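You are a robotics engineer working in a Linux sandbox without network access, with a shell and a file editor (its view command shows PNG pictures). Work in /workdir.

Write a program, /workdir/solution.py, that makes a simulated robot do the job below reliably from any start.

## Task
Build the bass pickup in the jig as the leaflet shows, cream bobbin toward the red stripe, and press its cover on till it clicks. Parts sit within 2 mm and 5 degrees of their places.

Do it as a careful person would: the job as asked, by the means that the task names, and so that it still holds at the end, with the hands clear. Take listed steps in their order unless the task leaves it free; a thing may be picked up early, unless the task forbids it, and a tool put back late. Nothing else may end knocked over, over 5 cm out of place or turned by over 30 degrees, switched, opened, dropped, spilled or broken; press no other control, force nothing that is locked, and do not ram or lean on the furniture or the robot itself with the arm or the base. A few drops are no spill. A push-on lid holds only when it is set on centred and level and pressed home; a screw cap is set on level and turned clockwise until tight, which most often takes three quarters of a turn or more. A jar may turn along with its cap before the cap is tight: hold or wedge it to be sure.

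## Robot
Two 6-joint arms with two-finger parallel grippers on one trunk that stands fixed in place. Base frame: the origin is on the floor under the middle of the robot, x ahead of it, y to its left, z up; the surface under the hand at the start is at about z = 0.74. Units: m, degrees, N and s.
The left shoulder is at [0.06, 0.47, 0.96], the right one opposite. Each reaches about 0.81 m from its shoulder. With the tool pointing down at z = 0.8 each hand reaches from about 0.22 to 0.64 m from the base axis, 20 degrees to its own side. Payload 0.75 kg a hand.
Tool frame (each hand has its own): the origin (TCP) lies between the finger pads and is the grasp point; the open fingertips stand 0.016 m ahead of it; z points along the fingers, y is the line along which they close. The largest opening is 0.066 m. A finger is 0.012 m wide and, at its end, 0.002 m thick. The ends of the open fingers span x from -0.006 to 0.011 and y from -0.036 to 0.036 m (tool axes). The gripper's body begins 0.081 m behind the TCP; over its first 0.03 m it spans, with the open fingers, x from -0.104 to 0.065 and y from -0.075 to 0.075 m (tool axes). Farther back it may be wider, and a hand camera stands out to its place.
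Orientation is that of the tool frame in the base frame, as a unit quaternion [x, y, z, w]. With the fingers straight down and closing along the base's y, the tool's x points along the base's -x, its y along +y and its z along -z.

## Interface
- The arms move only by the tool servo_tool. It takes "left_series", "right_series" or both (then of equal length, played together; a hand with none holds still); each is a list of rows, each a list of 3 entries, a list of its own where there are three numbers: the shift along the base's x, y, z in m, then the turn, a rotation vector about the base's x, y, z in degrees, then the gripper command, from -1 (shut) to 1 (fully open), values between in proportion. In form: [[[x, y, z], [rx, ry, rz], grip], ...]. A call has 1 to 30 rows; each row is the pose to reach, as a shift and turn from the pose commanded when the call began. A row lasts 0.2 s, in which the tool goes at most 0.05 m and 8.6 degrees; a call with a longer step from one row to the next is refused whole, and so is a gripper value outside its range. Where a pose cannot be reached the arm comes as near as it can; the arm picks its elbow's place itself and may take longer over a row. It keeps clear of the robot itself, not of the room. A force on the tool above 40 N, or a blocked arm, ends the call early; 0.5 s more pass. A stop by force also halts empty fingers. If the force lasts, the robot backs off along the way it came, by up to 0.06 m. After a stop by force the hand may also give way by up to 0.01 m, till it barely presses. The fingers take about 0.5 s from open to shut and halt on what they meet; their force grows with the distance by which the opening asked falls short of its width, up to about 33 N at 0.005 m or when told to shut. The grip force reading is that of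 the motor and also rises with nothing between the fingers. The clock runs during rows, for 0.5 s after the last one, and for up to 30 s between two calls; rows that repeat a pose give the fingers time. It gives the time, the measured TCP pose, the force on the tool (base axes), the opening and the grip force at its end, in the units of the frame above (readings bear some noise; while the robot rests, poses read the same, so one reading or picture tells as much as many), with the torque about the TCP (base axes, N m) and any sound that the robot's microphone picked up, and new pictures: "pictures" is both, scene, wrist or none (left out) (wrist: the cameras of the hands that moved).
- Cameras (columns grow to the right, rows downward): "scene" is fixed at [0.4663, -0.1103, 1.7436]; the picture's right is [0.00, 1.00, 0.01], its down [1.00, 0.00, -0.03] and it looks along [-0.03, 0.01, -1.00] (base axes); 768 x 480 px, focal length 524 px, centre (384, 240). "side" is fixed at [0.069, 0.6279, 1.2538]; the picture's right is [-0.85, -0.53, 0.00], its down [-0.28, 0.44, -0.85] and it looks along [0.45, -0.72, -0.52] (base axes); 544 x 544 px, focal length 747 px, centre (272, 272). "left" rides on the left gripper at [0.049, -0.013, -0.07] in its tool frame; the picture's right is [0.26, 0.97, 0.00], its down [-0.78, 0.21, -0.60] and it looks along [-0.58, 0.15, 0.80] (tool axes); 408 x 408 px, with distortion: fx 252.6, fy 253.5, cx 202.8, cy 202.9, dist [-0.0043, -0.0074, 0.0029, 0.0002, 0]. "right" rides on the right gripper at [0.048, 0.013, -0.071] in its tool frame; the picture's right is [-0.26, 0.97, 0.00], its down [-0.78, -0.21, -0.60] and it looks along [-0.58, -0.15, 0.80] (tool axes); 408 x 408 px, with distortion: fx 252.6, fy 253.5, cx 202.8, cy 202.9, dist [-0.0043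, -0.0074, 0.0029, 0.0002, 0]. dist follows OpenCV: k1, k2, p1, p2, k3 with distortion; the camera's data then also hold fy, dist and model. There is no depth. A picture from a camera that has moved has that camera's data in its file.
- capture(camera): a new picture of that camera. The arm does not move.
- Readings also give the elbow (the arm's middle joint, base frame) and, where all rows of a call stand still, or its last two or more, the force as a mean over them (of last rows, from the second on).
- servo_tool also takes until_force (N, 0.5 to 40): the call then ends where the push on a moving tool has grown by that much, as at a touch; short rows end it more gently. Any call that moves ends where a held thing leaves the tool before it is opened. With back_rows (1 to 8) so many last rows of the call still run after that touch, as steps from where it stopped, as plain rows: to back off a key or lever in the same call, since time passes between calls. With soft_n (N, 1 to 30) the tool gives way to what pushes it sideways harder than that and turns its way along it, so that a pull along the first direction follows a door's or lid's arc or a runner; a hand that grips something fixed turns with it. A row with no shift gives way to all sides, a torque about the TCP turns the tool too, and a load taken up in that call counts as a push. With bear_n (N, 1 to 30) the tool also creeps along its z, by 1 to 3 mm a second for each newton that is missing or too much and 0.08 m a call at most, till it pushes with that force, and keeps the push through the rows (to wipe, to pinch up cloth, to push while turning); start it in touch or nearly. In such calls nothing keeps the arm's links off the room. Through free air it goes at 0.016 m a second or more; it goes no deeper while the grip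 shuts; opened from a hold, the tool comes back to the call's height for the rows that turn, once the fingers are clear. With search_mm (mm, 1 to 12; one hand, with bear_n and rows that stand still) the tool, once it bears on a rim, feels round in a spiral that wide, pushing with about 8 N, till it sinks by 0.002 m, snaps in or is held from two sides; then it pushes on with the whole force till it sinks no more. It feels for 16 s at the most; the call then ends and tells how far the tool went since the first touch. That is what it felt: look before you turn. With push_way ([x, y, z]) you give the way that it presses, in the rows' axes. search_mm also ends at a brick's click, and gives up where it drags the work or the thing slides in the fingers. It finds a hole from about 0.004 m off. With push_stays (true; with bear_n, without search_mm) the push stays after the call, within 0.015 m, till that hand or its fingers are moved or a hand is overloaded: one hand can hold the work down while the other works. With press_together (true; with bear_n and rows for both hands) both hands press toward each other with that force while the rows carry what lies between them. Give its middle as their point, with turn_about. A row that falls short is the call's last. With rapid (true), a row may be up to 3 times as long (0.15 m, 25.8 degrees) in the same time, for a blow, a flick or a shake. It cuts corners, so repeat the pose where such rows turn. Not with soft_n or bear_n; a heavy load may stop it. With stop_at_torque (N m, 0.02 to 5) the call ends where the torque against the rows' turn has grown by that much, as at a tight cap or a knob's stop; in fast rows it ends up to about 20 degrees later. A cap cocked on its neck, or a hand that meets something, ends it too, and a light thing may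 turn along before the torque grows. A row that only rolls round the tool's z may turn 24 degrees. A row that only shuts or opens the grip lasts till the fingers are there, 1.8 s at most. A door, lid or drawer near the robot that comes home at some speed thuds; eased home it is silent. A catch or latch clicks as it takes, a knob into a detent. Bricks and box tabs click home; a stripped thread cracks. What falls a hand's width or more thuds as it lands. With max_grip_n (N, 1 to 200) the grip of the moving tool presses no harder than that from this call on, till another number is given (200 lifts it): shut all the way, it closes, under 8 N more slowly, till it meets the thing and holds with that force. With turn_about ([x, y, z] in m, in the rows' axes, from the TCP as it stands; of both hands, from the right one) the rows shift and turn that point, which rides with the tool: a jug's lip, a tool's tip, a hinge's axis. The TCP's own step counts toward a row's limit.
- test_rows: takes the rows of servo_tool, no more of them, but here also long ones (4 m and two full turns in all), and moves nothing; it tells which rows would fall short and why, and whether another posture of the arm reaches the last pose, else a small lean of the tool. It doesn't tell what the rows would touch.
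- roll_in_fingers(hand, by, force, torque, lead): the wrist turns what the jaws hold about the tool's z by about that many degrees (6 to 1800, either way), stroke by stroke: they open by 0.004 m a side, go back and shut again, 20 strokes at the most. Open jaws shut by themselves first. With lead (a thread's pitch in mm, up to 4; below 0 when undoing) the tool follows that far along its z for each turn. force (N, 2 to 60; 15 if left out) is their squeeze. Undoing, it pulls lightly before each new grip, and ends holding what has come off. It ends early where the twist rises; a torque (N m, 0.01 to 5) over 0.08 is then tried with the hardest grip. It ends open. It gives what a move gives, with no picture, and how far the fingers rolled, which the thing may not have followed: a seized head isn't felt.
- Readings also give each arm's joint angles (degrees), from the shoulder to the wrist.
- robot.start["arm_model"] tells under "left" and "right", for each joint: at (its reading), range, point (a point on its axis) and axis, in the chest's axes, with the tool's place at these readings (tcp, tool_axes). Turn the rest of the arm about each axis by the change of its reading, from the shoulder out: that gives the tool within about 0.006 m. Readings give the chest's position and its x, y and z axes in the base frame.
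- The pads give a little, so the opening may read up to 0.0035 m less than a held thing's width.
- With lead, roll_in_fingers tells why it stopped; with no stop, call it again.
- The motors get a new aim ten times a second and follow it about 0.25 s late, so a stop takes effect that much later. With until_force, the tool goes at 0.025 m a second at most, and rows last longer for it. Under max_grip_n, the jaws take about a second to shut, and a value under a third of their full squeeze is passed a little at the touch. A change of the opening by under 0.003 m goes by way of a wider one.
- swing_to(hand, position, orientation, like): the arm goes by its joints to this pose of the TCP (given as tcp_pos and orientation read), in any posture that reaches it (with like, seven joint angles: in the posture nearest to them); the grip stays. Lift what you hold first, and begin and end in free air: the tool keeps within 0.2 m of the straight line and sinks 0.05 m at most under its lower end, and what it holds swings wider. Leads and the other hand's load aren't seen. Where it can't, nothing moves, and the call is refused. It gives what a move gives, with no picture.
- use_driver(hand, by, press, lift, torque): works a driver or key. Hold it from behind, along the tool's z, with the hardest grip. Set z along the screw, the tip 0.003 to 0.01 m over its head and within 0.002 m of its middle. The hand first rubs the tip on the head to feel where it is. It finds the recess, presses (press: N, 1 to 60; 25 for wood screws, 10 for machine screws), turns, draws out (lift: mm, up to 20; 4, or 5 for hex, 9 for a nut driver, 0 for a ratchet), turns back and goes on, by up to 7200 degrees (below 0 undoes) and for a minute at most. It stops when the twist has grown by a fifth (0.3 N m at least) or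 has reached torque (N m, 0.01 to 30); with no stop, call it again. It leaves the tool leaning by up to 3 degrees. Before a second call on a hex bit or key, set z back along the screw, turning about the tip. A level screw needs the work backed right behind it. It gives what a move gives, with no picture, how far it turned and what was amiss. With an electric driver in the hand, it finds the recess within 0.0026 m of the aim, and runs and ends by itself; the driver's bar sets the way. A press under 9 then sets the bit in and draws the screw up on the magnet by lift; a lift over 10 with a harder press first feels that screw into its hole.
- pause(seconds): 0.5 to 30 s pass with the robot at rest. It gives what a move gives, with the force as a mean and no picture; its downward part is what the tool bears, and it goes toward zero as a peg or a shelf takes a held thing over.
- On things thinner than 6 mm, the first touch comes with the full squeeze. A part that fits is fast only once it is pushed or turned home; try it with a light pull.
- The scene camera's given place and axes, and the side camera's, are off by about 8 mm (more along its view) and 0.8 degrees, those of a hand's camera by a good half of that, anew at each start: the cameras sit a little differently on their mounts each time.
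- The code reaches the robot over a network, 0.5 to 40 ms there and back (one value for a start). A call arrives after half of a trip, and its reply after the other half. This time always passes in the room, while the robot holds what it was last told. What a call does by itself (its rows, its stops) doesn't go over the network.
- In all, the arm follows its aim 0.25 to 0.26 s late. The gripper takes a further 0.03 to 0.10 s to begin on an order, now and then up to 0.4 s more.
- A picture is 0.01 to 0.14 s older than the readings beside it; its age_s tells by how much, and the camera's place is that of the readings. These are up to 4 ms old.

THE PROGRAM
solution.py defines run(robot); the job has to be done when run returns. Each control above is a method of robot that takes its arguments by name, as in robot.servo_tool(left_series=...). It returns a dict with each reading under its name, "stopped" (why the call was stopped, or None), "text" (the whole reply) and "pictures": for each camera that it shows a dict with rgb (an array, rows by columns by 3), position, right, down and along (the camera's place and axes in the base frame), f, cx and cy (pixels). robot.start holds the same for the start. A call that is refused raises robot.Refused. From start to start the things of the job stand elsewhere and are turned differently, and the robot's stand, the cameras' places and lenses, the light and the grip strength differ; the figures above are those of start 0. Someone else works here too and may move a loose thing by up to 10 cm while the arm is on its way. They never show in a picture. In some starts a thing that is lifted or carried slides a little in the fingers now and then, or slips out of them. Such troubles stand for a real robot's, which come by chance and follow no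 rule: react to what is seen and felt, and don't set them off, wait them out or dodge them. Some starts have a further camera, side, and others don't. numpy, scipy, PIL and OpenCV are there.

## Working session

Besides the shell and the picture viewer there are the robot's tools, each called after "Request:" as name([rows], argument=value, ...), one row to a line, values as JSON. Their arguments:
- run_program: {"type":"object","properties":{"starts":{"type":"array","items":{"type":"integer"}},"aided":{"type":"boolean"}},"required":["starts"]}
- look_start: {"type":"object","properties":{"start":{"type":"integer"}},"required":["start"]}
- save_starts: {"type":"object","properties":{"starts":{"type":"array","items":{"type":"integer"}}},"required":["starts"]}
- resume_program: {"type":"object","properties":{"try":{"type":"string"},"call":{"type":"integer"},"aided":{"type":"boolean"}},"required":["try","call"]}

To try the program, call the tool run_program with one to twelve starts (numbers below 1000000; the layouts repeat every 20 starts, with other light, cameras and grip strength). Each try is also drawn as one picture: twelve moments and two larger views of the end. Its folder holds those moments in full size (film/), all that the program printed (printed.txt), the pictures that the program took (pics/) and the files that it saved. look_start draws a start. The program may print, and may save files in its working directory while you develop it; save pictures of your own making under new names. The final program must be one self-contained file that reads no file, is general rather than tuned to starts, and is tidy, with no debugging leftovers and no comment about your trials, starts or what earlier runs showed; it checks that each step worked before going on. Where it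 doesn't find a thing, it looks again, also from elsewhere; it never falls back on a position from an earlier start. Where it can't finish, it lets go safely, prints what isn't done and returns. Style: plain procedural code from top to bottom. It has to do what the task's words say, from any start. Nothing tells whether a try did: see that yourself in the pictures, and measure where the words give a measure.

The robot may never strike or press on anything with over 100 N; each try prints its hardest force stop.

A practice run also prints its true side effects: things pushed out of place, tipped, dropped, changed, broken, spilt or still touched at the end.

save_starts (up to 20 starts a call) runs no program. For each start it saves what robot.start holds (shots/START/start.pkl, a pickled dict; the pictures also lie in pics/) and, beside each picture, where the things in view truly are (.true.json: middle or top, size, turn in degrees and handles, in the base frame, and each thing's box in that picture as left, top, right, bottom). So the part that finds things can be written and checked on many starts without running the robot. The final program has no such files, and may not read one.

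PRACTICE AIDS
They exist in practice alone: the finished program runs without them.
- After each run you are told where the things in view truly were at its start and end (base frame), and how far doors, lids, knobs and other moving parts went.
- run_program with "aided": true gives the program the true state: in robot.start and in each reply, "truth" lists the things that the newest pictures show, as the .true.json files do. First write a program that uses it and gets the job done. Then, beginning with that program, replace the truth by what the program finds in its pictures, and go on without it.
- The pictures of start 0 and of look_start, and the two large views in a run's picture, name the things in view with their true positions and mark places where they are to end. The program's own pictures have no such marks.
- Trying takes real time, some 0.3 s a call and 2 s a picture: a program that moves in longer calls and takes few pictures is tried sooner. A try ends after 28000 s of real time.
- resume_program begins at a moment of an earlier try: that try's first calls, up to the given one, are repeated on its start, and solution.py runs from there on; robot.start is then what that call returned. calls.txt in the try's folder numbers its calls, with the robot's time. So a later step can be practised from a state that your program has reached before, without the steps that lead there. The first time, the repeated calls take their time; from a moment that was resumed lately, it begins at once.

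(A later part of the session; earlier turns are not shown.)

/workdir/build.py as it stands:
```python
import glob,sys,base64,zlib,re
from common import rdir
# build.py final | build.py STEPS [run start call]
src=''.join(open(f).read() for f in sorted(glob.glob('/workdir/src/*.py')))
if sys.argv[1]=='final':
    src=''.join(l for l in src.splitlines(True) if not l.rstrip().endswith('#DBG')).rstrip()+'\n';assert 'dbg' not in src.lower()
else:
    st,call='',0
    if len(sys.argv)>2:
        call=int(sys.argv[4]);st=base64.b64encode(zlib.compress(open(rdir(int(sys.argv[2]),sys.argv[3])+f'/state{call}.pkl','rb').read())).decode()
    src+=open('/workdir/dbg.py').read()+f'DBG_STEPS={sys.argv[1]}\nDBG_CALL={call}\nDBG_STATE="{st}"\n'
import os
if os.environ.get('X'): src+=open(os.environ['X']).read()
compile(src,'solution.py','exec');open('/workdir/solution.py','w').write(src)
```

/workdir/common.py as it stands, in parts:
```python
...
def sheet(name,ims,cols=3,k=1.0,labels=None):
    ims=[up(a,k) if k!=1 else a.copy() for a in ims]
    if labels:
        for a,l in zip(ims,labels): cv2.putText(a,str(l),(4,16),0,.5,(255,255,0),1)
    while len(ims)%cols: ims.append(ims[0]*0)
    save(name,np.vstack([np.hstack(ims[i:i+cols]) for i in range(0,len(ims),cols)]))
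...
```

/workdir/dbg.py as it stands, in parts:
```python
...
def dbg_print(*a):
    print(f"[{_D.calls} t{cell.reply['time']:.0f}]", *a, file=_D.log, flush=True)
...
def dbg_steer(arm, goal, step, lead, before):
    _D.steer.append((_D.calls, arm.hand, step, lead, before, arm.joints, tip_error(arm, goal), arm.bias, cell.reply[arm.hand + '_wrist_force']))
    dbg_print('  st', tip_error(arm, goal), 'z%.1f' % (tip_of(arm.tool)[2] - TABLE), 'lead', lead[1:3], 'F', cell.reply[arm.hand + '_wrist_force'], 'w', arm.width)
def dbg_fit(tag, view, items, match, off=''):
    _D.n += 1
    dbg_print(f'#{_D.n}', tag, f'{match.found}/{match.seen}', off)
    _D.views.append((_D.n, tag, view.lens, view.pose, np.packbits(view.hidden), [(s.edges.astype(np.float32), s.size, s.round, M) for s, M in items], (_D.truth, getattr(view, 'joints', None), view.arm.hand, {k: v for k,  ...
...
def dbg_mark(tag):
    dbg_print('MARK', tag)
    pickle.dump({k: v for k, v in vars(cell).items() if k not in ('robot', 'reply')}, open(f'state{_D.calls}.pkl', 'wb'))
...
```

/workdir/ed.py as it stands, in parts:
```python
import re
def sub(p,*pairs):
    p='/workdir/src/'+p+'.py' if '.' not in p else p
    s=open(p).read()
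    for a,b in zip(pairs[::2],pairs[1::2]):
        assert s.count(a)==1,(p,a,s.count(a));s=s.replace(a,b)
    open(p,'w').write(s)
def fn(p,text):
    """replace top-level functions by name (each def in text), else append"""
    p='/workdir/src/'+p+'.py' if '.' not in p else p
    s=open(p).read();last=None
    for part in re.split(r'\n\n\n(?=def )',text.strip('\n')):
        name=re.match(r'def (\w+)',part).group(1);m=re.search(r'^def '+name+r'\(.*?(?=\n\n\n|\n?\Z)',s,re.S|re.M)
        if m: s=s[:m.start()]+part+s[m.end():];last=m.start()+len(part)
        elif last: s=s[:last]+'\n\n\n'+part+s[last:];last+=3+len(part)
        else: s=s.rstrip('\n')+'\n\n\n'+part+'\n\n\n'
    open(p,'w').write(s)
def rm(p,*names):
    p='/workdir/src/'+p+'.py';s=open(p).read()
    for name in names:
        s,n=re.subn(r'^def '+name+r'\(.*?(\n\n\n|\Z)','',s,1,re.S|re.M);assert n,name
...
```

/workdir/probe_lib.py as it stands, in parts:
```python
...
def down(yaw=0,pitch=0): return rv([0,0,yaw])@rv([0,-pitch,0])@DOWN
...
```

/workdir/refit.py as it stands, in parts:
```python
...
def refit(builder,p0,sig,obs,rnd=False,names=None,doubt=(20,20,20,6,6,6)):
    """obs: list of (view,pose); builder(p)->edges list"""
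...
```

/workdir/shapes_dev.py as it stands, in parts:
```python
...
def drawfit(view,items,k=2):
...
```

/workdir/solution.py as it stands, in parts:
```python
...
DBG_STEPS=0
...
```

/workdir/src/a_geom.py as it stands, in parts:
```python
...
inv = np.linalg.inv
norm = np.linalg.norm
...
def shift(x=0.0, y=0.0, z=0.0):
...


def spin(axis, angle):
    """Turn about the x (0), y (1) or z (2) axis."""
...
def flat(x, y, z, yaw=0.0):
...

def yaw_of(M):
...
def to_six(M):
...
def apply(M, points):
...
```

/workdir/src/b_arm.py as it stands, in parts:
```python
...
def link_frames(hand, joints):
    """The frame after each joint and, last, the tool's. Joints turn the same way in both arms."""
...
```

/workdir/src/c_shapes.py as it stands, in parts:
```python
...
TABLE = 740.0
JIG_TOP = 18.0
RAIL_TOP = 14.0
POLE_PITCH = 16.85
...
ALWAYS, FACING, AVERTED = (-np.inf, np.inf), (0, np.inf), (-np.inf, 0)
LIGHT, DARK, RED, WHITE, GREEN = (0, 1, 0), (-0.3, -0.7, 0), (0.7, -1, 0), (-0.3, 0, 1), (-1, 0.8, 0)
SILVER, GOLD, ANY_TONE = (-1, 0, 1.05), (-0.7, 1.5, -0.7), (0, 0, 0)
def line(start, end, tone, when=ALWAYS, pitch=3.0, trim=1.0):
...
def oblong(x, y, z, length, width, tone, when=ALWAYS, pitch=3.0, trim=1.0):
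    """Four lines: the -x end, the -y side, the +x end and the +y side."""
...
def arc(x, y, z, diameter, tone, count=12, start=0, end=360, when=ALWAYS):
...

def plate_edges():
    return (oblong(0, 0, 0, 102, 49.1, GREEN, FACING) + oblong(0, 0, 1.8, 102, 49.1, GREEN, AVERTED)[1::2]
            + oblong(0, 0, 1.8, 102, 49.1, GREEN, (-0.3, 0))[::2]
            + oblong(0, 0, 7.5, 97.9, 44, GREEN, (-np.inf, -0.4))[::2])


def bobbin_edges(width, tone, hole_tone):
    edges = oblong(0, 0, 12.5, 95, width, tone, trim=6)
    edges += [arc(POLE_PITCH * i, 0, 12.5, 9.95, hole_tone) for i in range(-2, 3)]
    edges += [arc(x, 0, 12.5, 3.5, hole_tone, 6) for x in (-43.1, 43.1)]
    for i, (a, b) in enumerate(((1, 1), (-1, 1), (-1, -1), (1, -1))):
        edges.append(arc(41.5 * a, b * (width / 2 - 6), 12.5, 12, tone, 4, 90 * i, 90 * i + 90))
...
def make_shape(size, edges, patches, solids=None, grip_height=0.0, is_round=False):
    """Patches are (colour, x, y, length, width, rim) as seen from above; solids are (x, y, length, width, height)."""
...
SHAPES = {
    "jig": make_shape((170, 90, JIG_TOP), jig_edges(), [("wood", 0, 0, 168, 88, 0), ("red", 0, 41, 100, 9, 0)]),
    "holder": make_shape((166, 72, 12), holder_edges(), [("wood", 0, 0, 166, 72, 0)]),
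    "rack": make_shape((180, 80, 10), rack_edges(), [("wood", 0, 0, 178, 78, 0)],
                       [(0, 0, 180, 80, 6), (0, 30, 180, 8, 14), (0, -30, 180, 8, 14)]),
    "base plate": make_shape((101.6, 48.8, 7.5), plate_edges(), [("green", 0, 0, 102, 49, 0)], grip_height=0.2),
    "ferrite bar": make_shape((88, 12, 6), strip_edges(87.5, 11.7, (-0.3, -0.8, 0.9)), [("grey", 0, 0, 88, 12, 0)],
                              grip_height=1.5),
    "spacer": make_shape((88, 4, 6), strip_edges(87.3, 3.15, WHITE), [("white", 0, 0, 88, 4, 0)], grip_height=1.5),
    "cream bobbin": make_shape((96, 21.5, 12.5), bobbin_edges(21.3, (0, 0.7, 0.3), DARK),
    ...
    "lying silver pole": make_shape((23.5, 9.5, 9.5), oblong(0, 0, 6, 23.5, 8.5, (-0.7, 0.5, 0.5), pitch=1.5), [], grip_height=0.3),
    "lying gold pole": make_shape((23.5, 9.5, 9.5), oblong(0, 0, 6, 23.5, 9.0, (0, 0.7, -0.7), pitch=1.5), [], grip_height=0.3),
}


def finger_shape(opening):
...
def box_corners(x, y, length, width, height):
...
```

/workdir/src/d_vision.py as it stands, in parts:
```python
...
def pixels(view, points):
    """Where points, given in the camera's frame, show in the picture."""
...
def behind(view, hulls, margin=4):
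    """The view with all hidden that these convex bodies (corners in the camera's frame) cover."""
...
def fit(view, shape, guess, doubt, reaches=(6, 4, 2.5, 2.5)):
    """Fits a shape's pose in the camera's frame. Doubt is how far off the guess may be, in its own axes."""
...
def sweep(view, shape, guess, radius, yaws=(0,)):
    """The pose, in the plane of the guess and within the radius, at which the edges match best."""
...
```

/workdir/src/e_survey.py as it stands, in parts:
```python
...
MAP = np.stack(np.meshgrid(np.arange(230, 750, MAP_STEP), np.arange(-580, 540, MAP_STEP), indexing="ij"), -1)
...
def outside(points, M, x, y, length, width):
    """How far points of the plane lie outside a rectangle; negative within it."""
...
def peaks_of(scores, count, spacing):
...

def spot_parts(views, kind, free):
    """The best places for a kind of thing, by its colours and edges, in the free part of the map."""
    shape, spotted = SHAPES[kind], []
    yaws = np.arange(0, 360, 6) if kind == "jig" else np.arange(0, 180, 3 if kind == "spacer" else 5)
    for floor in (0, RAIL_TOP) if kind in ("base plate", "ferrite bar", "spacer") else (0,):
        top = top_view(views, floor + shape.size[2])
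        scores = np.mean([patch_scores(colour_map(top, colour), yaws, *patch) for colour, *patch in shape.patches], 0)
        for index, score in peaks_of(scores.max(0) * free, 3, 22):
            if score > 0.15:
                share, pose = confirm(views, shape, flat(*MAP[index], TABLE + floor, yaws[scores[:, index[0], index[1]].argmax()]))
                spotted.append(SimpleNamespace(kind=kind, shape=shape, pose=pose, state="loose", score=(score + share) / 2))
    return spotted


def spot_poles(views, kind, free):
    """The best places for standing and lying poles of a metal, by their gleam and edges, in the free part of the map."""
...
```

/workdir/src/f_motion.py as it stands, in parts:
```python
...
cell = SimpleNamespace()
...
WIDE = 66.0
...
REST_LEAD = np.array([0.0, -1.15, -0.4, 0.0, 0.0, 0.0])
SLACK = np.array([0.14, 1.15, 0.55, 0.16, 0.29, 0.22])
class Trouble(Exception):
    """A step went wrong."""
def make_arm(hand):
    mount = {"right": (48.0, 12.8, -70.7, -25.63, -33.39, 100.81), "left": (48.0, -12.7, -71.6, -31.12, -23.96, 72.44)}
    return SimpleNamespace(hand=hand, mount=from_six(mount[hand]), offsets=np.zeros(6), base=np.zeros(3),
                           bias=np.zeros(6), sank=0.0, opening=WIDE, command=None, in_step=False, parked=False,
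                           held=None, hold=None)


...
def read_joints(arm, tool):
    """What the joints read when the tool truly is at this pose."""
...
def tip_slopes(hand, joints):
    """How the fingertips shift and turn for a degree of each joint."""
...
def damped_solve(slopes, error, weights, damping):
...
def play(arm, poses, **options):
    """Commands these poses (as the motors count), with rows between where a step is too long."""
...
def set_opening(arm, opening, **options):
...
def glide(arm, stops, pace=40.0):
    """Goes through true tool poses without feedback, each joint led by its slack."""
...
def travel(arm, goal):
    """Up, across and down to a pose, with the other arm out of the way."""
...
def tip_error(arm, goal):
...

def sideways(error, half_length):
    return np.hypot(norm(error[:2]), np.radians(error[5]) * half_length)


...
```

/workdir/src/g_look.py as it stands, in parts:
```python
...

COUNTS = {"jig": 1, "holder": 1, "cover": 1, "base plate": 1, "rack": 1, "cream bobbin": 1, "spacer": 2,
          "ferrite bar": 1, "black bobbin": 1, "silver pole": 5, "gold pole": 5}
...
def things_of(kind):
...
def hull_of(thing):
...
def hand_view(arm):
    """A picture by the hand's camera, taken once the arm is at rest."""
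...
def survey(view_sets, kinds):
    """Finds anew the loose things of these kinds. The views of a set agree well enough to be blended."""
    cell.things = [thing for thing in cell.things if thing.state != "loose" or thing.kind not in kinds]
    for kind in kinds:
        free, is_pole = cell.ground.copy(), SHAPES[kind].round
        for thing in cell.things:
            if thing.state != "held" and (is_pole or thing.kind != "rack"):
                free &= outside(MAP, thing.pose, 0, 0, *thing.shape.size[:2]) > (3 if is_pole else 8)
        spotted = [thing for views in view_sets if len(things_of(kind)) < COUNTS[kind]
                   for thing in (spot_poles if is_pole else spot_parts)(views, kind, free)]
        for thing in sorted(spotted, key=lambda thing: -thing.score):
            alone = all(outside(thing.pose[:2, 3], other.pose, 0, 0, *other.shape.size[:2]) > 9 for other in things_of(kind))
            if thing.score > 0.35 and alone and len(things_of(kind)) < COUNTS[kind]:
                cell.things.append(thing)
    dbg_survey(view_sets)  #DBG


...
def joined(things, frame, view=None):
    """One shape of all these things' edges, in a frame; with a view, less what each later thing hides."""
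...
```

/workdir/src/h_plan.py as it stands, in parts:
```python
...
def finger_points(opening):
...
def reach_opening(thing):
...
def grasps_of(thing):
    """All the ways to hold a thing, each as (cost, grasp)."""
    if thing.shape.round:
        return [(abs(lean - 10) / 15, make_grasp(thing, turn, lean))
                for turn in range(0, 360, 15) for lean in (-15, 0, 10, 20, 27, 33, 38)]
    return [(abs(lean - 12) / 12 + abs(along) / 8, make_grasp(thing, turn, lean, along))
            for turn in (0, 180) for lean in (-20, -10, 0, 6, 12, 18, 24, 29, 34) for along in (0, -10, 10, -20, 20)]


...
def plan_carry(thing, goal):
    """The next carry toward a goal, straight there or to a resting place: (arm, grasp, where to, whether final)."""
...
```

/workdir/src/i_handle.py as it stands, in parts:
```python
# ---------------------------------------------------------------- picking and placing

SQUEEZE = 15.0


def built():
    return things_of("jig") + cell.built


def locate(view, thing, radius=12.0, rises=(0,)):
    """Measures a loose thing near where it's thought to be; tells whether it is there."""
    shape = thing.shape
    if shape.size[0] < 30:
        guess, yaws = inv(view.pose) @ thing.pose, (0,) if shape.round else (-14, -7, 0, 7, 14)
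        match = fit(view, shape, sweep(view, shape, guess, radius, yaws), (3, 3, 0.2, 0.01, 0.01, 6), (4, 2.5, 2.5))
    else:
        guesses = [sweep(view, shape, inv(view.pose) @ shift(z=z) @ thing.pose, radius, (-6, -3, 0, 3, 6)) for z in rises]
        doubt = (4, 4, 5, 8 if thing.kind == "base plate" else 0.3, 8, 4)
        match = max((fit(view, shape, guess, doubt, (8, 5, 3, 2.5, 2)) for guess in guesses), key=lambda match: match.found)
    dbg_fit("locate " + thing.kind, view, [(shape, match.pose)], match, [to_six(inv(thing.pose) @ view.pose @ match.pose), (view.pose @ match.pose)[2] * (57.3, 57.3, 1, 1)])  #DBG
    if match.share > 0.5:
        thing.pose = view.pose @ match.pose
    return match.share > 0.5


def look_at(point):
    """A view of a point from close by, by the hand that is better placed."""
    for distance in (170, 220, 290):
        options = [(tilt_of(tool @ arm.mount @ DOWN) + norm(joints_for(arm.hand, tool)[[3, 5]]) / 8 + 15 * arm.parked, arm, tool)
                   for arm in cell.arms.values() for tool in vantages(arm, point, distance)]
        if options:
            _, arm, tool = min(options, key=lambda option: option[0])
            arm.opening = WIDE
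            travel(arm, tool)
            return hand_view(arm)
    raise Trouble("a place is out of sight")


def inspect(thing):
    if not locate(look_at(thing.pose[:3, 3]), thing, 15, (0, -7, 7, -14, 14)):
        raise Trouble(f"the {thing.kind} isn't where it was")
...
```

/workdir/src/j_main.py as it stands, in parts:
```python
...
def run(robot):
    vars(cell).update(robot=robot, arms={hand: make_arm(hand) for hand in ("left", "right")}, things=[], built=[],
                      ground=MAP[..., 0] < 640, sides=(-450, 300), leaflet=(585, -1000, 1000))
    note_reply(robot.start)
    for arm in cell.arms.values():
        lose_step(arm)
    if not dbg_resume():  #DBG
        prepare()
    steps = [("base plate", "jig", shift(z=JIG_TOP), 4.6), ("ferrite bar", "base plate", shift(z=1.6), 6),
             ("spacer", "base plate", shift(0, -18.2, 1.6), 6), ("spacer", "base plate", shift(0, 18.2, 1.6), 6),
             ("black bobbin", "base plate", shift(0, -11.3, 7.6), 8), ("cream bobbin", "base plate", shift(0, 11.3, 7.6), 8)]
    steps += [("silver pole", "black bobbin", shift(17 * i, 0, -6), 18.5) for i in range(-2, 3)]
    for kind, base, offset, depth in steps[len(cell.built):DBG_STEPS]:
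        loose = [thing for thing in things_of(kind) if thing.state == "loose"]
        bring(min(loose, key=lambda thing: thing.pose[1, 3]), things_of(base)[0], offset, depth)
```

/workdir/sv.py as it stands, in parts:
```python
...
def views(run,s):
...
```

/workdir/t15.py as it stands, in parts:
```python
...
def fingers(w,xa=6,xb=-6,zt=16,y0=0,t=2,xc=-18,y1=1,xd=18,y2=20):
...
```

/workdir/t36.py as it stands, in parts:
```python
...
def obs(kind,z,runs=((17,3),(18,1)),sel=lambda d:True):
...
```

```bash
cd /workdir && cat > t41.py <<'E'
from t36 import *
def seg(a,b,n):
    a,b=np.array(a,float),np.array(b,float);w=(b-a)/norm(b-a);return np.c_[a+np.linspace(.25,.75,n)[:,None]*(b-a),np.tile([*w,*LIGHT,*ALWAYS,.1],(n,1))]
def pl(p):
    L,W,t,Lc,z,xa,xb,y0,y1,y2=p
    E=np.vstack(plate_edges());top=E[:,2]>5;mid=abs(E[:,2]-1.8)<.1
    E[~top,:2]*=(L/102,W/49.1);E[mid,2]=t;E[top,0]*=Lc/97.9;E[top,2]=z
    pts=[(xa,y2),(xb,y2),(xb,y1),(xa,y1),(xa,y0),(xb,y0)];pts+=[(x,-y) for x,y in pts[::-1]]
    return [E]+[seg((s*a[0],s*a[1],z),(s*b[0],s*b[1],z),3) for s in(1,-1) for a,b in zip(pts,pts[1:])]
O=obs('base plate',754)
for o in(O[:6],O[6:],O): p=refit(pl,[102,49.1,1.8,97.9,7.6,38.5,44.3,6.25,15.9,20.5],[.3,.3,.3,2,1,2,2,2,2,2],o,names='L W t Lc z xa xb y0 y1 y2',doubt=D)
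sh=make_shape((0,0,0),pl(p),[]);ims=[]
V=views(16,3)
for v,M in (O[2],O[8],(V[108],V[107].items[0][1]@inv(V[107].items[0][1])@inv(V[108].pose)@flat(*(V[97].pose@V[97].items[0][1])[:2,3],758,yaw_of(V[97].pose@V[97].items[0][1])))):
    m=fit(v,sh,M,(1,1,.3,.15,.15,1),(4,3,2,2));print(m.share,to_six(inv(M)@m.pose))
    im=np.pad(drawfit(v,[(sh,m.pose)],4,.6),((400,400),(400,400),(0,0)))
    for e in(1,-1):
        x,y=(pixels(v,apply(m.pose,np.array([43.*e,0,7])))*4+400).astype(int);ims.append(im[y-140:y+140,x-330:x+330])
sheet('a',ims,2)
E
rm -f v/a.png; python t41.py
```

```text
6 views, med 0.11 L=102.17±0.18 W=49.13±0.09 t=1.96±0.21 Lc=97.23±0.19 z=8.02±0.22 xa=39.54±1.13 xb=44.52±0.08 y0=6.32±0.02 y1=15.91±0.04 y2=20.70±0.04
6 views, med 0.125 L=102.17±0.18 W=49.22±0.09 t=1.81±0.20 Lc=97.13±0.19 z=7.98±0.20 xa=38.62±1.91 xb=44.56±0.08 y0=6.34±0.02 y1=15.88±0.04 y2=20.71±0.04
12 views, med 0.115 L=102.19±0.17 W=49.18±0.08 t=1.88±0.19 Lc=97.22±0.17 z=7.98±0.19 xa=38.74±1.83 xb=44.55±0.08 y0=6.33±0.02 y1=15.90±0.03 y2=20.71±0.04
0.8805031446540881 [ 0.21 -0.07  0.18 -0.03 -0.08  0.01]
0.8789808917197452 [ 0.17 -0.12  0.04  0.02 -0.06  0.01]
0.7544910179640718 [ 0.07  0.45  0.02 -0.02 -0.03 -0.04]
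```

View /workdir/v/a.png

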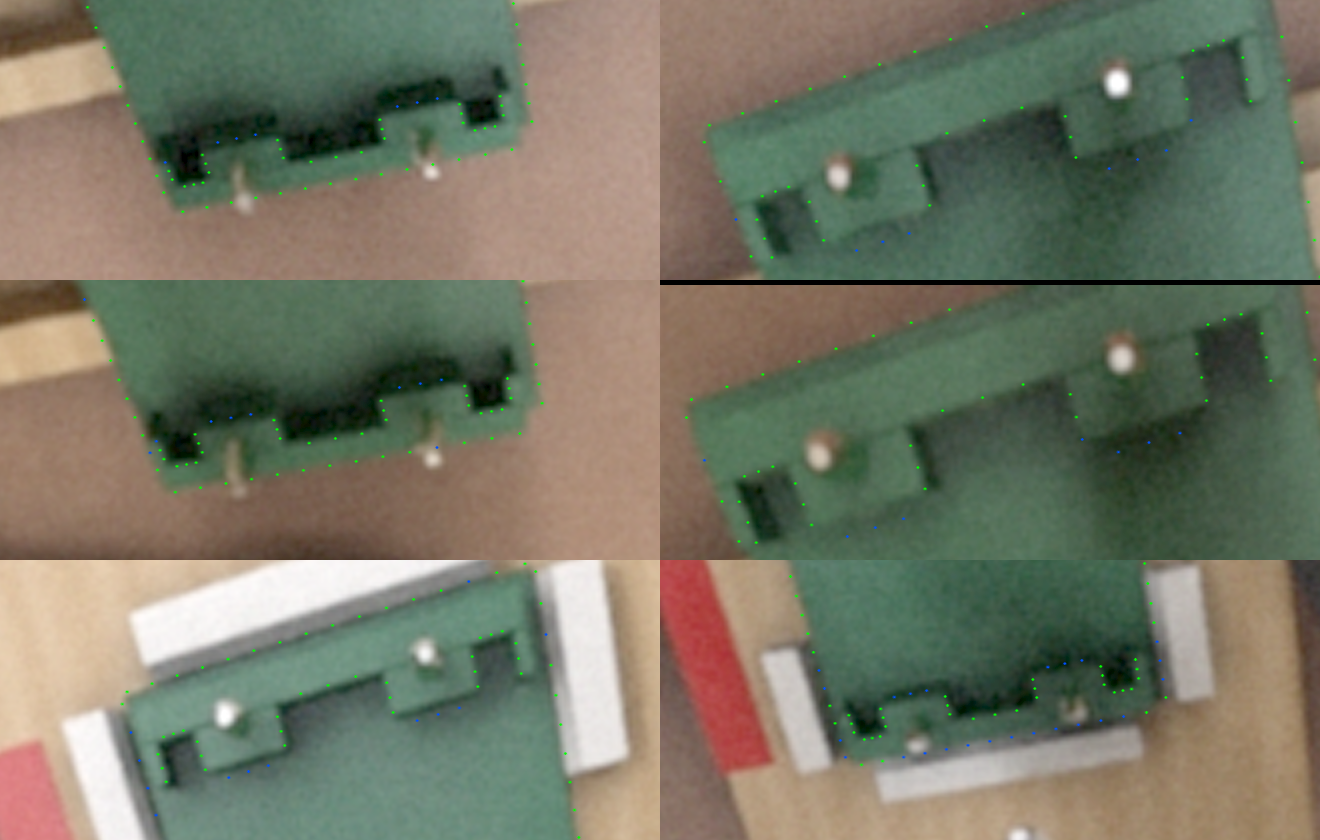

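```bash
cd /workdir && python - <<'E'
from ed import *
fn('c_shapes','''
def plate_edges():
    edges = oblong(0, 0, 0, 102.1, 49.15, GREEN, FACING) + oblong(0, 0, 1.8, 102.1, 49.15, GREEN, AVERTED)[1::2]
    edges += oblong(0, 0, 1.8, 102.1, 49.15, GREEN, (-0.33, 0))[::2] + oblong(0, 0, 7.9, 97.2, 44, GREEN, (-9, -0.45))[::2]
    comb = [(39.8, 20.7), (44.5, 20.7), (44.5, 15.9), (39.8, 15.9), (39.8, 6.33), (44.5, 6.33)]
    comb += [(x, -y) for x, y in comb[::-1]]
    for end in (-1, 1):
        corners = [(end * x, end * y, 7.9) for x, y in comb]
        edges += [line(a, b, LIGHT, pitch=2.5, trim=1.3) for a, b in zip(corners, corners[1:])]
    return edges
''')
sub('c_shapes','(101.6, 48.8, 7.5), plate_edges(), [("green", 0, 0, 102, 49, 0)], grip_height=0.2','(102, 49, 7.9), plate_edges(), [("green", 0, 0, 102, 49, 0)]',
'''(0, 0.7, -0.7), pitch=1.5), [], grip_height=0.3),
}
''','''(0, 0.7, -0.7), pitch=1.5), [], grip_height=0.3),
}
POLE_RINGS = make_shape((9.5, 9.5, 23.5), [arc(0, 0, 23.5, 7.7, ANY_TONE, 30), arc(0, 0, 22.7, 9.4, ANY_TONE, 18)], [])
''','''[("grey", 0, 0, 88, 12, 0)],
                              grip_height=1.5)''','''[("grey", 0, 0, 88, 12, 0)])''','[("white", 0, 0, 88, 4, 0)], grip_height=1.5','[("white", 0, 0, 88, 4, 0)]')
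sub('g_look','"base plate": 1, "rack": 1,','"rack": 1, "base plate": 1,',
'''        free, is_pole = cell.ground.copy(), SHAPES[kind].round
        for thing in cell.things:
            if thing.state != "held" and (is_pole or thing.kind != "rack"):
                free &= outside(MAP, thing.pose, 0, 0, *thing.shape.size[:2]) > (3 if is_pole else 8)
        spotted = [thing for views in view_sets if len(things_of(kind)) < COUNTS[kind]
                   for thing in (spot_poles if is_pole else spot_parts)(views, kind, free)]
''','''        floors, is_pole = np.where(cell.ground, 0, -1), SHAPES[kind].round
        for thing in sorted(cell.things, key=lambda thing: thing.kind != "rack"):
            if thing.state != "held":
                near = outside(MAP, thing.pose, 0, 0, *thing.shape.size[:2]) < (3 if is_pole else 8)
                floors[near] = RAIL_TOP if thing.kind == "rack" else -1
        spotted = [thing for views in view_sets if len(things_of(kind)) < COUNTS[kind]
                   for thing in (spot_poles(views, kind, floors == 0) if is_pole else spot_parts(views, kind, floors))]
''')
sub('e_survey','def spot_parts(views, kind, free):','def spot_parts(views, kind, floors):','in the free part of the map."""\n    shape, spotted','on a map of the heights that it may rest at."""\n    shape, spotted',
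'for floor in (0, RAIL_TOP) if kind in ("base plate", "ferrite bar", "spacer") else (0,):','for floor in np.unique(floors[floors >= 0]):','peaks_of(scores.max(0) * free, 3, 22)','peaks_of(scores.max(0) * (floors == floor), 3, 22)')
fn('f_motion','''
def steer(arm, goal, bear=None):
    """One step of feedback toward a true tool pose. With bear, the shoulder's command leads by that much instead.

    The large joints stick too much for small corrections, so the wrist makes those.
    """
    step = read_joints(arm, goal) - arm.joints
    if abs(step).max() < 2:
        stuck = abs(step[:3]) < (0.2, 0.12 * (bear is None), 0.35)
        step = 0.7 * damped_solve(tip_slopes(arm.hand, arm.joints + arm.offsets), tip_error(arm, goal),
                                  (1, 1, 0.3, 0.5, 0.5, 0.7), 0.01 + np.r_[stuck * (30, 1e4, 1e4), 0, 0, 0])
    lead = REST_LEAD + arm.bias + SLACK * (0.7, 1, 1, 0.7, 0.7, 0.7) * np.clip(step / 0.15, -1, 1) + step
    if bear is not None:
        lead[1] = bear
    before = arm.joints
    play(arm, [link_frames(arm.hand, before + lead)[-1]])
    lag = np.clip(before + step - arm.joints, -0.3, 0.3) * (1, 2 * (bear is None), 1, 1, 1, 1)
    arm.bias = np.clip(arm.bias + 0.3 * lag, -1.0, 1.0)
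    dbg_steer(arm, goal, step, lead, before)  #DBG


def height_over(arm, goal):
    return -tip_error(arm, goal)[2]


def miss_of(arm, goal, half_length):
    """How far aside the fingertips, or the ends of what they hold, would end if the shoulder alone took them to the goal's height."""
    error, swing = tip_error(arm, goal), tip_slopes(arm.hand, arm.joints + arm.offsets)[:, 1]
    error = error - swing * error[2] / swing[2]
    return np.hypot(norm(error[:2]), np.radians(error[5]) * half_length)


def settle(arm, goal, within, heights, half_length=10.0, tries=14):
    """Steers in free air till the fingertips are lined up with the goal, and between two heights over it."""
    for _ in range(tries):
        level = heights[0] < height_over(arm, goal) < heights[1] and norm(tip_error(arm, goal)[3:5]) < 0.8 + within
        if level and miss_of(arm, goal, half_length) < within:
            return True
        swing = tip_slopes(arm.hand, arm.joints + arm.offsets)[:3, 1]
        steer(arm, shift(*swing / swing[2] * np.mean(heights)) @ goal, REST_LEAD[1] if level else None)
    return False


def lower(arm, goal, bear=0.6):
    """Lets the fingertips sink to the goal's height or till they rest on something. Gives the height that is left."""
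    lead = -0.35
    while height_over(arm, goal) > 0 and lead < bear + 0.2:
        height = height_over(arm, goal)
        steer(arm, shift(z=max(height - 1.5, 0)) @ goal, min(lead, bear))
        lead += 0.25 if height - height_over(arm, goal) < 0.4 else 0.01
    return height_over(arm, goal)
''')
rm('f_motion','sideways')
sub('f_motion','sank=0.0, ','')
open('src/i_handle.py','w').write('''# ---------------------------------------------------------------- picking and placing

SQUEEZE = 25.0
RESTING = (3, 3, 0.3, 0.15, 0.15, 3)


def levelled(pose, height):
    return flat(*pose[:2, 3], height, yaw_of(pose))


def fit_rings(view, guess, radius):
    """Fits the face and the chamfer of a pole's top, either of which may show."""
    ticks = np.arange(-radius, radius + 0.1, 0.6)
    matches = [fit(view, POLE_RINGS, guess @ shift(x, y), (1, 1, 0.1, 0.01, 0.01, 0.01), (2, 1.5, 1.5))
               for x in ticks for y in ticks]
    return max(matches, key=lambda match: match.weight[0, 0] + match.weight[1, 1])


def locate(view, thing):
    """Measures a loose thing near where it's thought to be."""
    shape = thing.shape
    guess = sweep(view, shape, inv(view.pose) @ thing.pose, 10, (0,) if shape.round else np.linspace(-6, 6, 5))
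    if shape.round:
        match = fit(view, shape, guess, (4, 4, 0.1, 0.01, 0.01, 0.01), (6, 6))
        match.pose, match.share = fit_rings(view, match.pose, 0.6).pose, match.share + 0.15
    else:
        match = fit(view, shape, guess, RESTING)
        tilted = fit(view, shape, guess, (4, 4, 4, 8 if shape.size[1] > 20 else 0.2, 8, 4), (10, 8, 5, 3, 2.5))
        match = tilted if tilted.share > match.share + 0.15 else match
    dbg_fit("locate " + thing.kind, view, [(shape, match.pose)], match, to_six(inv(thing.pose) @ view.pose @ match.pose))  #DBG
    if match.share < 0.5:
        raise Trouble(f"the {thing.kind} isn't where it was")
    thing.pose = view.pose @ match.pose


def track(view, things):
    """Sets the poses of things that sit together to what this view shows."""
    arm, base = view.arm, things[0]
    if arm.held:
        view = behind(view, [apply(inv(arm.mount) @ arm.hold, box_corners(0, 0, *arm.held.shape.size))], 2)
    whole = joined(things, base.pose, view)
    guess = inv(view.pose) @ levelled(base.pose, TABLE + JIG_TOP * (base.kind != "jig"))
    match = fit(view, whole, sweep(view, whole, guess, 3), RESTING, (4, 3, 2, 2))
    change = view.pose @ match.pose @ inv(base.pose)
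    dbg_fit("track", view, [(whole, match.pose)], match, to_six(inv(guess) @ match.pose))  #DBG
    if match.found > 20:
        for thing in things:
            thing.pose = change @ thing.pose


def check_grip(arm):
    if abs(arm.width + 1 - arm.held.shape.size[1]) > 2.5:
        raise Trouble(f"the {arm.held.kind} isn't between the fingers")


def pick(arm, thing, grasp):
    arm.opening = WIDE
    travel(arm, shift(z=40) @ thing.pose @ grasp)
    locate(hand_view(arm), thing)
    goal, top = thing.pose @ grasp, thing.shape.size[2] - thing.shape.grip_height
    arm.opening = reach_opening(thing)
    glide(arm, [shift(z=top + 7) @ goal], 10)
    settle(arm, shift(z=top) @ goal, 1.5, (-1, 8))
    glide(arm, [shift(z=4) @ goal], 4)
    if thing.kind == "base plate":
        lower(arm, shift(z=-1.5) @ goal, 0.2)
    else:
        settle(arm, goal, 0.5 if thing.shape.round else 0.8, (-1.3, 1.3))
    set_opening(arm, 0, max_grip_n=SQUEEZE)
    arm.held, arm.hold, thing.state = thing, inv(arm.tool) @ thing.pose, "held"
    dbg_print("gripped", arm.width, cell.reply[arm.hand + "_grasp_force"], to_six(grasp @ arm.hold))  #DBG
    arm.hold[1, 3] = 0
    check_grip(arm)
    glide(arm, [shift(z=15) @ arm.tool], 5)


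def measure_hold(view):
    """Measures how the held thing sits in the fingers. It slides and pivots in their plane more than across it."""
    arm, shape = view.arm, view.arm.held.shape
    guess = inv(arm.mount) @ arm.hold
    if shape.round:
        match = fit_rings(view, guess, 1.2)
    else:
        match = max((fit(view, shape, guess @ shift(x) @ spin(1, pitch), (2, 0.5, 0.7, 1, 3, 1), (8, 5, 3, 2.5, 2))
                     for x, pitch in ((0, 0), (4, 0), (-4, 0), (0, 7), (0, -7))), key=lambda match: match.share)
    dbg_fit("hold " + arm.held.kind, view, [(POLE_RINGS if shape.round else shape, match.pose)], match, to_six(inv(guess) @ match.pose))  #DBG
    arm.hold = arm.mount @ match.pose


def wiggle(arm, size, bear):
    """Shakes the hand about while it bears down."""
    centre = arm.joints + REST_LEAD + arm.bias
    centre[1] = arm.joints[1] + bear
    play(arm, [link_frames(arm.hand, centre + size * np.sin(np.pi * row / 20) * np.sin(row * np.array([1.3, 0, 0, 0.9, 1.1, 1.7]))
                           * (0.3, 0, 0, 1, 1, 1))[-1] for row in range(1, 21)])


def insert(arm, rim, depth):
    """Lowers the held thing from where it meets the rim of its place, feeling about where it catches."""
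    settle(arm, rim, 0.25, (0.6, 3.5), arm.held.shape.size[0] / 2, 20)
    goal = shift(z=-depth) @ rim
    lower(arm, goal)
    for size in (0.8, 1.2, 1.6, 2.0):
        if height_over(arm, goal) > 1.2:
            wiggle(arm, size, 0.6)
            dbg_print("wiggle", size, tip_error(arm, goal))  #DBG
    return height_over(arm, goal) < 1.2


def let_go(arm):
    thing = arm.held
    thing.pose, thing.state, arm.held = arm.tool @ arm.hold, "loose", None
    steer(arm, arm.tool, REST_LEAD[1])
    set_opening(arm, thing.shape.size[1] + 4)
    glide(arm, [shift(z=25) @ arm.tool], 5)


def seat(arm, base, place, rim, floor):
    """Sets the held thing into its place on a base. It meets the rim that far up; the fingers can go down to the floor."""
    thing, stack = arm.held, cell.built or [base]
    travel(arm, shift(z=rim + 25) @ base.pose @ place @ inv(arm.hold))
    for last in (False, True):
        view = hand_view(arm)
        check_grip(arm)
        measure_hold(view)
        track(view, stack)
        goal = base.pose @ shift(z=rim) @ place @ inv(arm.hold)
        if not last:
            glide(arm, [shift(z=8) @ goal], 6)
            settle(arm, goal, 1.0, (1.5, 5))
    lowest = min(apply(inv(base.pose) @ goal, finger_points(arm.width))[:, 2])
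    dbg_print("insert", min(rim, lowest - floor), insert(arm, goal, min(rim, lowest - floor)))
    view = hand_view(arm)  #DBG
    measure_hold(view)  #DBG
    track(view, stack)  #DBG
    dbg_print("rel", to_six(inv(base.pose @ place) @ arm.tool @ arm.hold))  #DBG
    let_go(arm)
    set_opening(arm, WIDE)
    view = hand_view(arm)
    track(behind(view, [apply(inv(view.pose), hull_of(thing))], 2), stack)
    guess = inv(view.pose) @ base.pose @ shift(*place[:3, 3])
    match = fit_rings(view, guess, 1.2) if thing.shape.round else fit(view, thing.shape, guess, (2, 2, 2, 1, 2, 2))
    dbg_fit("seated " + thing.kind, view, [(thing.shape, match.pose)], match, to_six(inv(guess) @ match.pose))  #DBG
    thing.pose, thing.state = view.pose @ fit(view, thing.shape, guess, (1, 1, 0.01, 0.01, 0.01, 1)).pose, "built"
    cell.built.append(thing)


def set_down(arm, place):
    goal = place @ inv(arm.hold)
    travel(arm, shift(z=25) @ goal)
    glide(arm, [shift(z=6) @ goal], 6)
    lower(arm, shift(z=-2) @ goal, 0.1)
    let_go(arm)


def bring(thing, base, offset, rim, floor):
    for _ in range(3):
        dbg_mark(thing.kind)  #DBG
        arm, grasp, end, final = plan_carry(thing, base.pose @ offset)
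        place = inv(base.pose) @ end
        pick(arm, thing, grasp)
        if final:
            return seat(arm, base, place, rim, floor)
        set_down(arm, end)


''')
s=open('src/j_main.py').read();s=s[:s.index('    steps = [')]+'''    steps = [("base plate", "jig", shift(z=JIG_TOP), 4, JIG_TOP), ("ferrite bar", "base plate", shift(z=1.8), 6, 1.8),
             ("spacer", "base plate", shift(0, -18.3, 1.8), 6, 1.8), ("spacer", "base plate", shift(0, 18.3, 1.8), 6, 1.8),
             ("black bobbin", "base plate", shift(0, -11.2, 7.8), 7.7, 7.8), ("cream bobbin", "base plate", shift(0, 11.2, 7.8), 7.7, 20.3)]
    steps += [(kind, base, shift(POLE_PITCH * i, 0, -6), 18.5, 12.5)
              for kind, base in (("silver pole", "black bobbin"), ("gold pole", "cream bobbin")) for i in range(-2, 3)]
    for kind, base, *how in steps[len(cell.built):DBG_STEPS]:
        loose = [thing for thing in things_of(kind) if thing.state == "loose"]
        bring(min(loose, key=lambda thing: thing.pose[1, 3]), things_of(base)[0], *how)
'''
open('src/j_main.py','w').write(s)
sub('h_plan','''    return [(abs(lean - 12) / 12 + abs(along) / 8,''','''    best = {"base plate": 0, "cover": 6}.get(thing.kind, 12)
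    return [(abs(lean - best) / (6 + best) + abs(along) / 8,''')
sub('dbg.py',"'lead', lead[1:3], 'F', cell.reply[arm.hand + '_wrist_force'], 'w', arm.width)","'lead', lead[1:3], 'Fz', cell.reply[arm.hand + '_wrist_force'][2])")
E
python build.py 8; python t31.py
```

```text
0 [-514.  296.] [ 655. -300.  128.] co0.99 ra0.43 ba0.86 cr0.87 sp0.90 sp0.89 fe0.91 bl0.71 si0.92 si0.82 si0.79 si0.78 si0.71 si0.48[ 644. -288.] go0.90 go0.81 go0.75 go0.70 go0.67 27s
22 [-460.  350.] [ 597. -248.  180.] co0.98 ra0.74 ba0.57 cr0.70 sp0.98 sp0.89 fe0.83 bl0.77 si0.95 si0.92 si0.86 si0.72 si0.66 si0.40[588.  14.] go0.85 go0.84 go0.78 go0.75 go0.73 go0.36[347.   7.] 28s
5 [-558.  254.] [ 605. -350.   76.] co0.98 ra0.71 ba0.66 cr0.87 sp0.97 sp0.90 fe0.79 bl0.75 si0.87 si0.82 si0.73 si0.73 si0.70 siL0.54[598. 493.] go0.88 go0.84 go0.82 go0.67 go0.64 goL0.43[748. 154.] 26s
8 [-510.  300.] [ 609. -302.  126.] co0.95 ra0.65 ba0.84 cr0.86 sp0.96 sp0.96 fe0.82 bl0.77 si0.80 si0.79 si0.76 siL0.72 si0.71 si0.46[606. 120.] go0.87 go0.73 go0.71 go0.69 go0.64 28s
9 [-366.  444.] [ 593. -198.  236.] co0.94 ra0.60 ba0.62 cr0.87 sp0.97 sp0.90 fe0.90 bl0.73 si0.75 si0.75 si0.73 si0.70 si0.67 siL0.49[590. 216.] go0.95 go0.88 go0.82 go0.80 go0.79 25s
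16 [-558.  250.] [ 645. -348.   78.] co0.96 ra0.68 ba0.82 cr0.87 sp0.91 sp0.90 fe0.83 bl0.82 si0.94 si0.84 si0.78 si0.75 si0.66 siL0.52[ 622. -360.] go0.93 go0.91 go0.79 go0.77 go0.64 go0.40[ 254. -222.] 28s
17 [-560.  248.] [ 605. -432.    2.] co0.94 ra0.71 ba0.86 cr0.86 sp0.91 sp0.90 fe0.83 bl0.79 si0.95 si0.89 si0.87 si0.75 si0.72 siL0.46[684.  38.] go0.88 go0.88 go0.82 go0.78 go0.75 26s
35 [-414.  398.] [ 595. -230.  198.] co0.96 ra0.73 ba0.89 cr0.84 sp0.98 sp0.90 fe0.85 bl0.72 si0.89 si0.75 si0.68 si0.65 si0.58 si0.53[ 725. -401.] go0.92 go0.77 go0.72 go0.66 go0.65 22s
```

Request:
run_program(starts=[1,3,11,13], aided=true)

```text
start 1: the program ran to its end; ended at 664 s after 500 calls; force stops 0; side effects: none; picture: runs/023_start1/film.png
truly, at the start (base frame, m): pickup base plate middle [0.343, -0.271, 0.762], turned -75.0 degrees; ferrite bar middle [0.403, -0.256, 0.757], turned -75.0 degrees; spacer strip middle [0.437, -0.247, 0.757], turned -75.0 degrees; spacer strip middle [0.467, -0.239, 0.757], turned -75.0 degrees; cream bobbin middle [0.433, 0.313, 0.746], turned 32.0 degrees; gold pole piece middle [0.288, 0.022, 0.752], turned 17.0 degrees; gold pole piece middle [0.552, 0.017, 0.752], turned -53.0 degrees; gold pole piece middle [0.289, -0.041, 0.752], turned 151.0 degrees; gold pole piece middle [0.347, -0.058, 0.752], turned 89.0 degrees; gold pole piece middle [0.396, -0.085, 0.752], turned -179.0 degrees; black bobbin middle [0.486, 0.148, 0.746], turned -68.0 degrees; silver pole piece middle [0.377, -0.001, 0.752], turned -157.0 degrees; silver pole piece middle [0.538, 0.202, 0.752], turned 103.0 degrees; silver pole piece middle [0.464, 0.225, 0.752], turned 180.0 degrees; silver pole piece middle [0.401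, 0.028, 0.752], turned -89.0 degrees; silver pole piece middle [0.375, -0.035, 0.752], turned -56.0 degrees
truly, at the end (base frame, m): pickup base plate middle [0.477, -0.04, 0.766], turned 90.0 degrees; ferrite bar middle [0.477, -0.041, 0.763], turned 90.0 degrees; spacer strip middle [0.53, -0.043, 0.743], turned 87.0 degrees; spacer strip middle [0.463, -0.044, 0.767], turned 82.0 degrees; cream bobbin middle [0.475, -0.048, 0.775], turned 74.0 degrees; gold pole piece middle [0.288, 0.022, 0.752], turned 17.0 degrees; gold pole piece middle [0.552, 0.017, 0.752], turned -53.0 degrees; gold pole piece middle [0.289, -0.041, 0.752], turned 151.0 degrees; gold pole piece middle [0.347, -0.058, 0.752], turned 89.0 degrees; gold pole piece middle [0.396, -0.085, 0.752], turned -179.0 degrees; black bobbin middle [0.497, -0.05, 0.772], turned -106.0 degrees; silver pole piece middle [0.492, -0.067, 0.772], turned -145.0 degrees; silver pole piece middle [0.538, 0.202, 0.752], turned 103.0 degrees; silver pole piece middle [0.464, 0.225, 0.752], turned 180.0 degrees; silver pole piece middle [0.401, 0.028, 0.752], turned -89.0 degrees; silver pole piece middle [0.488, -0.082, 0.785], turned 40.0 degrees

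start 3: the program ran to its end; ended at 671 s after 532 calls; force stops 0; side effects: none; picture: runs/023_start3/film.png
truly, at the start (base frame, m): pickup base plate middle [0.395, -0.305, 0.762], turned -81.0 degrees; ferrite bar middle [0.456, -0.295, 0.757], turned -81.0 degrees; spacer strip middle [0.491, -0.29, 0.757], turned -81.0 degrees; spacer strip middle [0.522, -0.285, 0.757], turned -81.0 degrees; cream bobbin middle [0.471, 0.057, 0.746], turned -16.0 degrees; gold pole piece middle [0.568, 0.022, 0.752], turned -80.0 degrees; gold pole piece middle [0.29, -0.12, 0.752], turned -165.0 degrees; gold pole piece middle [0.446, 0.183, 0.752], turned 165.0 degrees; gold pole piece middle [0.305, -0.04, 0.752], turned -30.0 degrees; gold pole piece middle [0.439, 0.105, 0.752], turned -60.0 degrees; black bobbin middle [0.549, 0.211, 0.746], turned 44.0 degrees; silver pole piece middle [0.564, 0.116, 0.752], turned -106.0 degrees; silver pole piece middle [0.296, 0.152, 0.752], turned -92.0 degrees; silver pole piece middle [0.45, 0.21, 0.752], turned 36.0 degrees; silver pole piece middle [0.282, 0.049, 0.752], turned -101.0 degrees; silver pole piece middle [0.369, -0.041, 0.752], turned 35.0 degrees
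truly, at the end (base frame, m): pickup base plate middle [0.477, -0.09, 0.766], turned 90.0 degrees; ferrite bar middle [0.476, -0.089, 0.763], turned 90.0 degrees; spacer strip middle [0.495, -0.09, 0.763], turned 90.0 degrees; spacer strip middle [0.46, -0.09, 0.767], turned 88.0 degrees; cream bobbin middle [0.465, -0.09, 0.776], turned -90.0 degrees; gold pole piece middle [0.568, 0.022, 0.752], turned -80.0 degrees; gold pole piece middle [0.29, -0.12, 0.752], turned -165.0 degrees; gold pole piece middle [0.446, 0.183, 0.752], turned 165.0 degrees; gold pole piece middle [0.305, -0.04, 0.752], turned -30.0 degrees; gold pole piece middle [0.439, 0.105, 0.752], turned -60.0 degrees; black bobbin middle [0.487, -0.09, 0.773], turned -90.0 degrees; silver pole piece middle [0.564, 0.116, 0.752], turned -106.0 degrees; silver pole piece middle [0.296, 0.152, 0.752], turned -92.0 degrees; silver pole piece middle [0.45, 0.21, 0.752], turned 36.0 degrees; silver pole piece middle [0.488, -0.107, 0.772], turned 34.0 degrees; silver pole piece middle [0.487, -0.124, 0.772], turned -95.0 degrees

start 11: the program ran to its end; ended at 632 s after 526 calls; force stops 0; side effects: none; picture: runs/023_start11/film.png
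truly, at the start (base frame, m): pickup base plate middle [0.362, -0.019, 0.748], turned 96.0 degrees; ferrite bar middle [0.384, -0.278, 0.757], turned -111.0 degrees; spacer strip middle [0.416, -0.291, 0.757], turned -111.0 degrees; spacer strip middle [0.445, -0.302, 0.757], turned -111.0 degrees; cream bobbin middle [0.469, 0.122, 0.746], turned -80.0 degrees; gold pole piece middle [0.572, 0.252, 0.752], turned -122.0 degrees; gold pole piece middle [0.532, -0.032, 0.752], turned -26.0 degrees; gold pole piece middle [0.551, 0.099, 0.752], turned 78.0 degrees; gold pole piece middle [0.525, 0.192, 0.752], turned -17.0 degrees; gold pole piece middle [0.396, 0.057, 0.752], turned -171.0 degrees; black bobbin middle [0.312, 0.022, 0.746], turned 92.0 degrees; silver pole piece middle [0.298, -0.126, 0.752], turned -48.0 degrees; silver pole piece middle [0.427, 0.145, 0.752], turned -58.0 degrees; silver pole piece middle [0.444, 0.216, 0.752], turned -35.0 degrees; silver pole piece middle [0.42, 0.284, 0.752], turned 63.0 degrees; silver pole piece middle [0.296, 0.202, 0.752], turned 107.0 degrees
truly, at the end (base frame, m): pickup base plate middle [0.477, -0.04, 0.766], turned 90.0 degrees; ferrite bar middle [0.478, -0.04, 0.763], turned 90.0 degrees; spacer strip middle [0.459, -0.04, 0.763], turned 90.0 degrees; spacer strip middle [0.496, -0.041, 0.768], turned 90.0 degrees; cream bobbin middle [0.408, -0.038, 0.751], turned -89.0 degrees; gold pole piece middle [0.572, 0.252, 0.752], turned -122.0 degrees; gold pole piece middle [0.532, -0.032, 0.752], turned -26.0 degrees; gold pole piece middle [0.551, 0.099, 0.752], turned 78.0 degrees; gold pole piece middle [0.525, 0.192, 0.752], turned -17.0 degrees; gold pole piece middle [0.396, 0.057, 0.752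], turned -171.0 degrees; black bobbin middle [0.487, -0.041, 0.775], turned 90.0 degrees; silver pole piece middle [0.488, -0.075, 0.773], turned 116.0 degrees; silver pole piece middle [0.488, -0.057, 0.773], turned 10.0 degrees; silver pole piece middle [0.444, 0.216, 0.752], turned -35.0 degrees; silver pole piece middle [0.42, 0.284, 0.752], turned 63.0 degrees; silver pole piece middle [0.296, 0.202, 0.752], turned 107.0 degrees

start 13: the program ran to its end; ended at 197 s after 87 calls; force stops 0; side effects: none; picture: runs/023_start13/film.png
truly, at the start (base frame, m): pickup base plate middle [0.355, -0.074, 0.748], turned 25.0 degrees; ferrite bar middle [0.386, -0.33, 0.757], turned -97.0 degrees; spacer strip middle [0.421, -0.334, 0.757], turned -97.0 degrees; spacer strip middle [0.452, -0.338, 0.757], turned -97.0 degrees; cream bobbin middle [0.48, 0.213, 0.746], turned -90.0 degrees; gold pole piece middle [0.309, 0.047, 0.752], turned -87.0 degrees; gold pole piece middle [0.471, 0.027, 0.752], turned 21.0 degrees; gold pole piece middle [0.438, 0.065, 0.752], turned 141.0 degrees; gold pole piece middle [0.534, 0.194, 0.752], turned -136.0 degrees; gold pole piece middle [0.475, 0.059, 0.752], turned 153.0 degrees; black bobbin middle [0.523, 0.064, 0.746], turned -80.0 degrees; silver pole piece middle [0.567, -0.13, 0.752], turned -4.0 degrees; silver pole piece middle [0.39, -0.007, 0.752], turned -50.0 degrees; silver pole piece middle [0.478, 0.117, 0.752], turned 3.0 degrees; silver pole piece middle [0.292, 0.195, 0.752], turned -148.0 degrees; silver pole piece middle [0.287, 0.084, 0.752], turned -60.0 degrees
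truly, at the end (base frame, m): pickup base plate middle [0.345, -0.123, 0.748], turned 24.0 degrees; ferrite bar middle [0.386, -0.33, 0.757], turned -97.0 degrees; spacer strip middle [0.421, -0.334, 0.757], turned -97.0 degrees; spacer strip middle [0.452, -0.338, 0.757], turned -97.0 degrees; cream bobbin middle [0.48, 0.213, 0.746], turned -90.0 degrees; gold pole piece middle [0.309, 0.047, 0.752], turned -87.0 degrees; gold pole piece middle [0.471, 0.027, 0.752], turned 21.0 degrees; gold pole piece middle [0.438, 0.065, 0.752], turned 141.0 degrees; gold pole piece middle [0.534, 0.194, 0.752], turned -136.0 degrees; gold pole piece middle [0.475, 0.059, 0.752], turned 153.0 degrees; black bobbin middle [0.523, 0.064, 0.746], turned -80.0 degrees; silver pole piece middle [0.567, -0.13, 0.752], turned -4.0 degrees; silver pole piece middle [0.39, -0.007, 0.752], turned -50.0 degrees; silver pole piece middle [0.478, 0.117, 0.752], turned 3.0 degrees; silver pole piece middle [0.292, 0.195, 0.752], turned -148.0 degrees; silver pole piece middle [0.287, 0.084, 0.752], turned -60.0 degrees
^^^^^^^^^^^^^^^^^^^^^^^^^^^^^^^^^^^^^
  File "solution.py", line 1187, in bring
    pick(arm, thing, grasp)
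    ~~~~^^^^^^^^^^^^^^^^^^^
  File "solution.py", line 1085, in pick
    locate(hand_view(arm), thing)
    ~~~~~~^^^^^^^^^^^^^^^^^^^^^^^
  File "solution.py", line 1058, in locate
    raise Trouble(f"the {thing.kind} isn't where it was")
<run_path>.Trouble: the base plate isn't where it was
```

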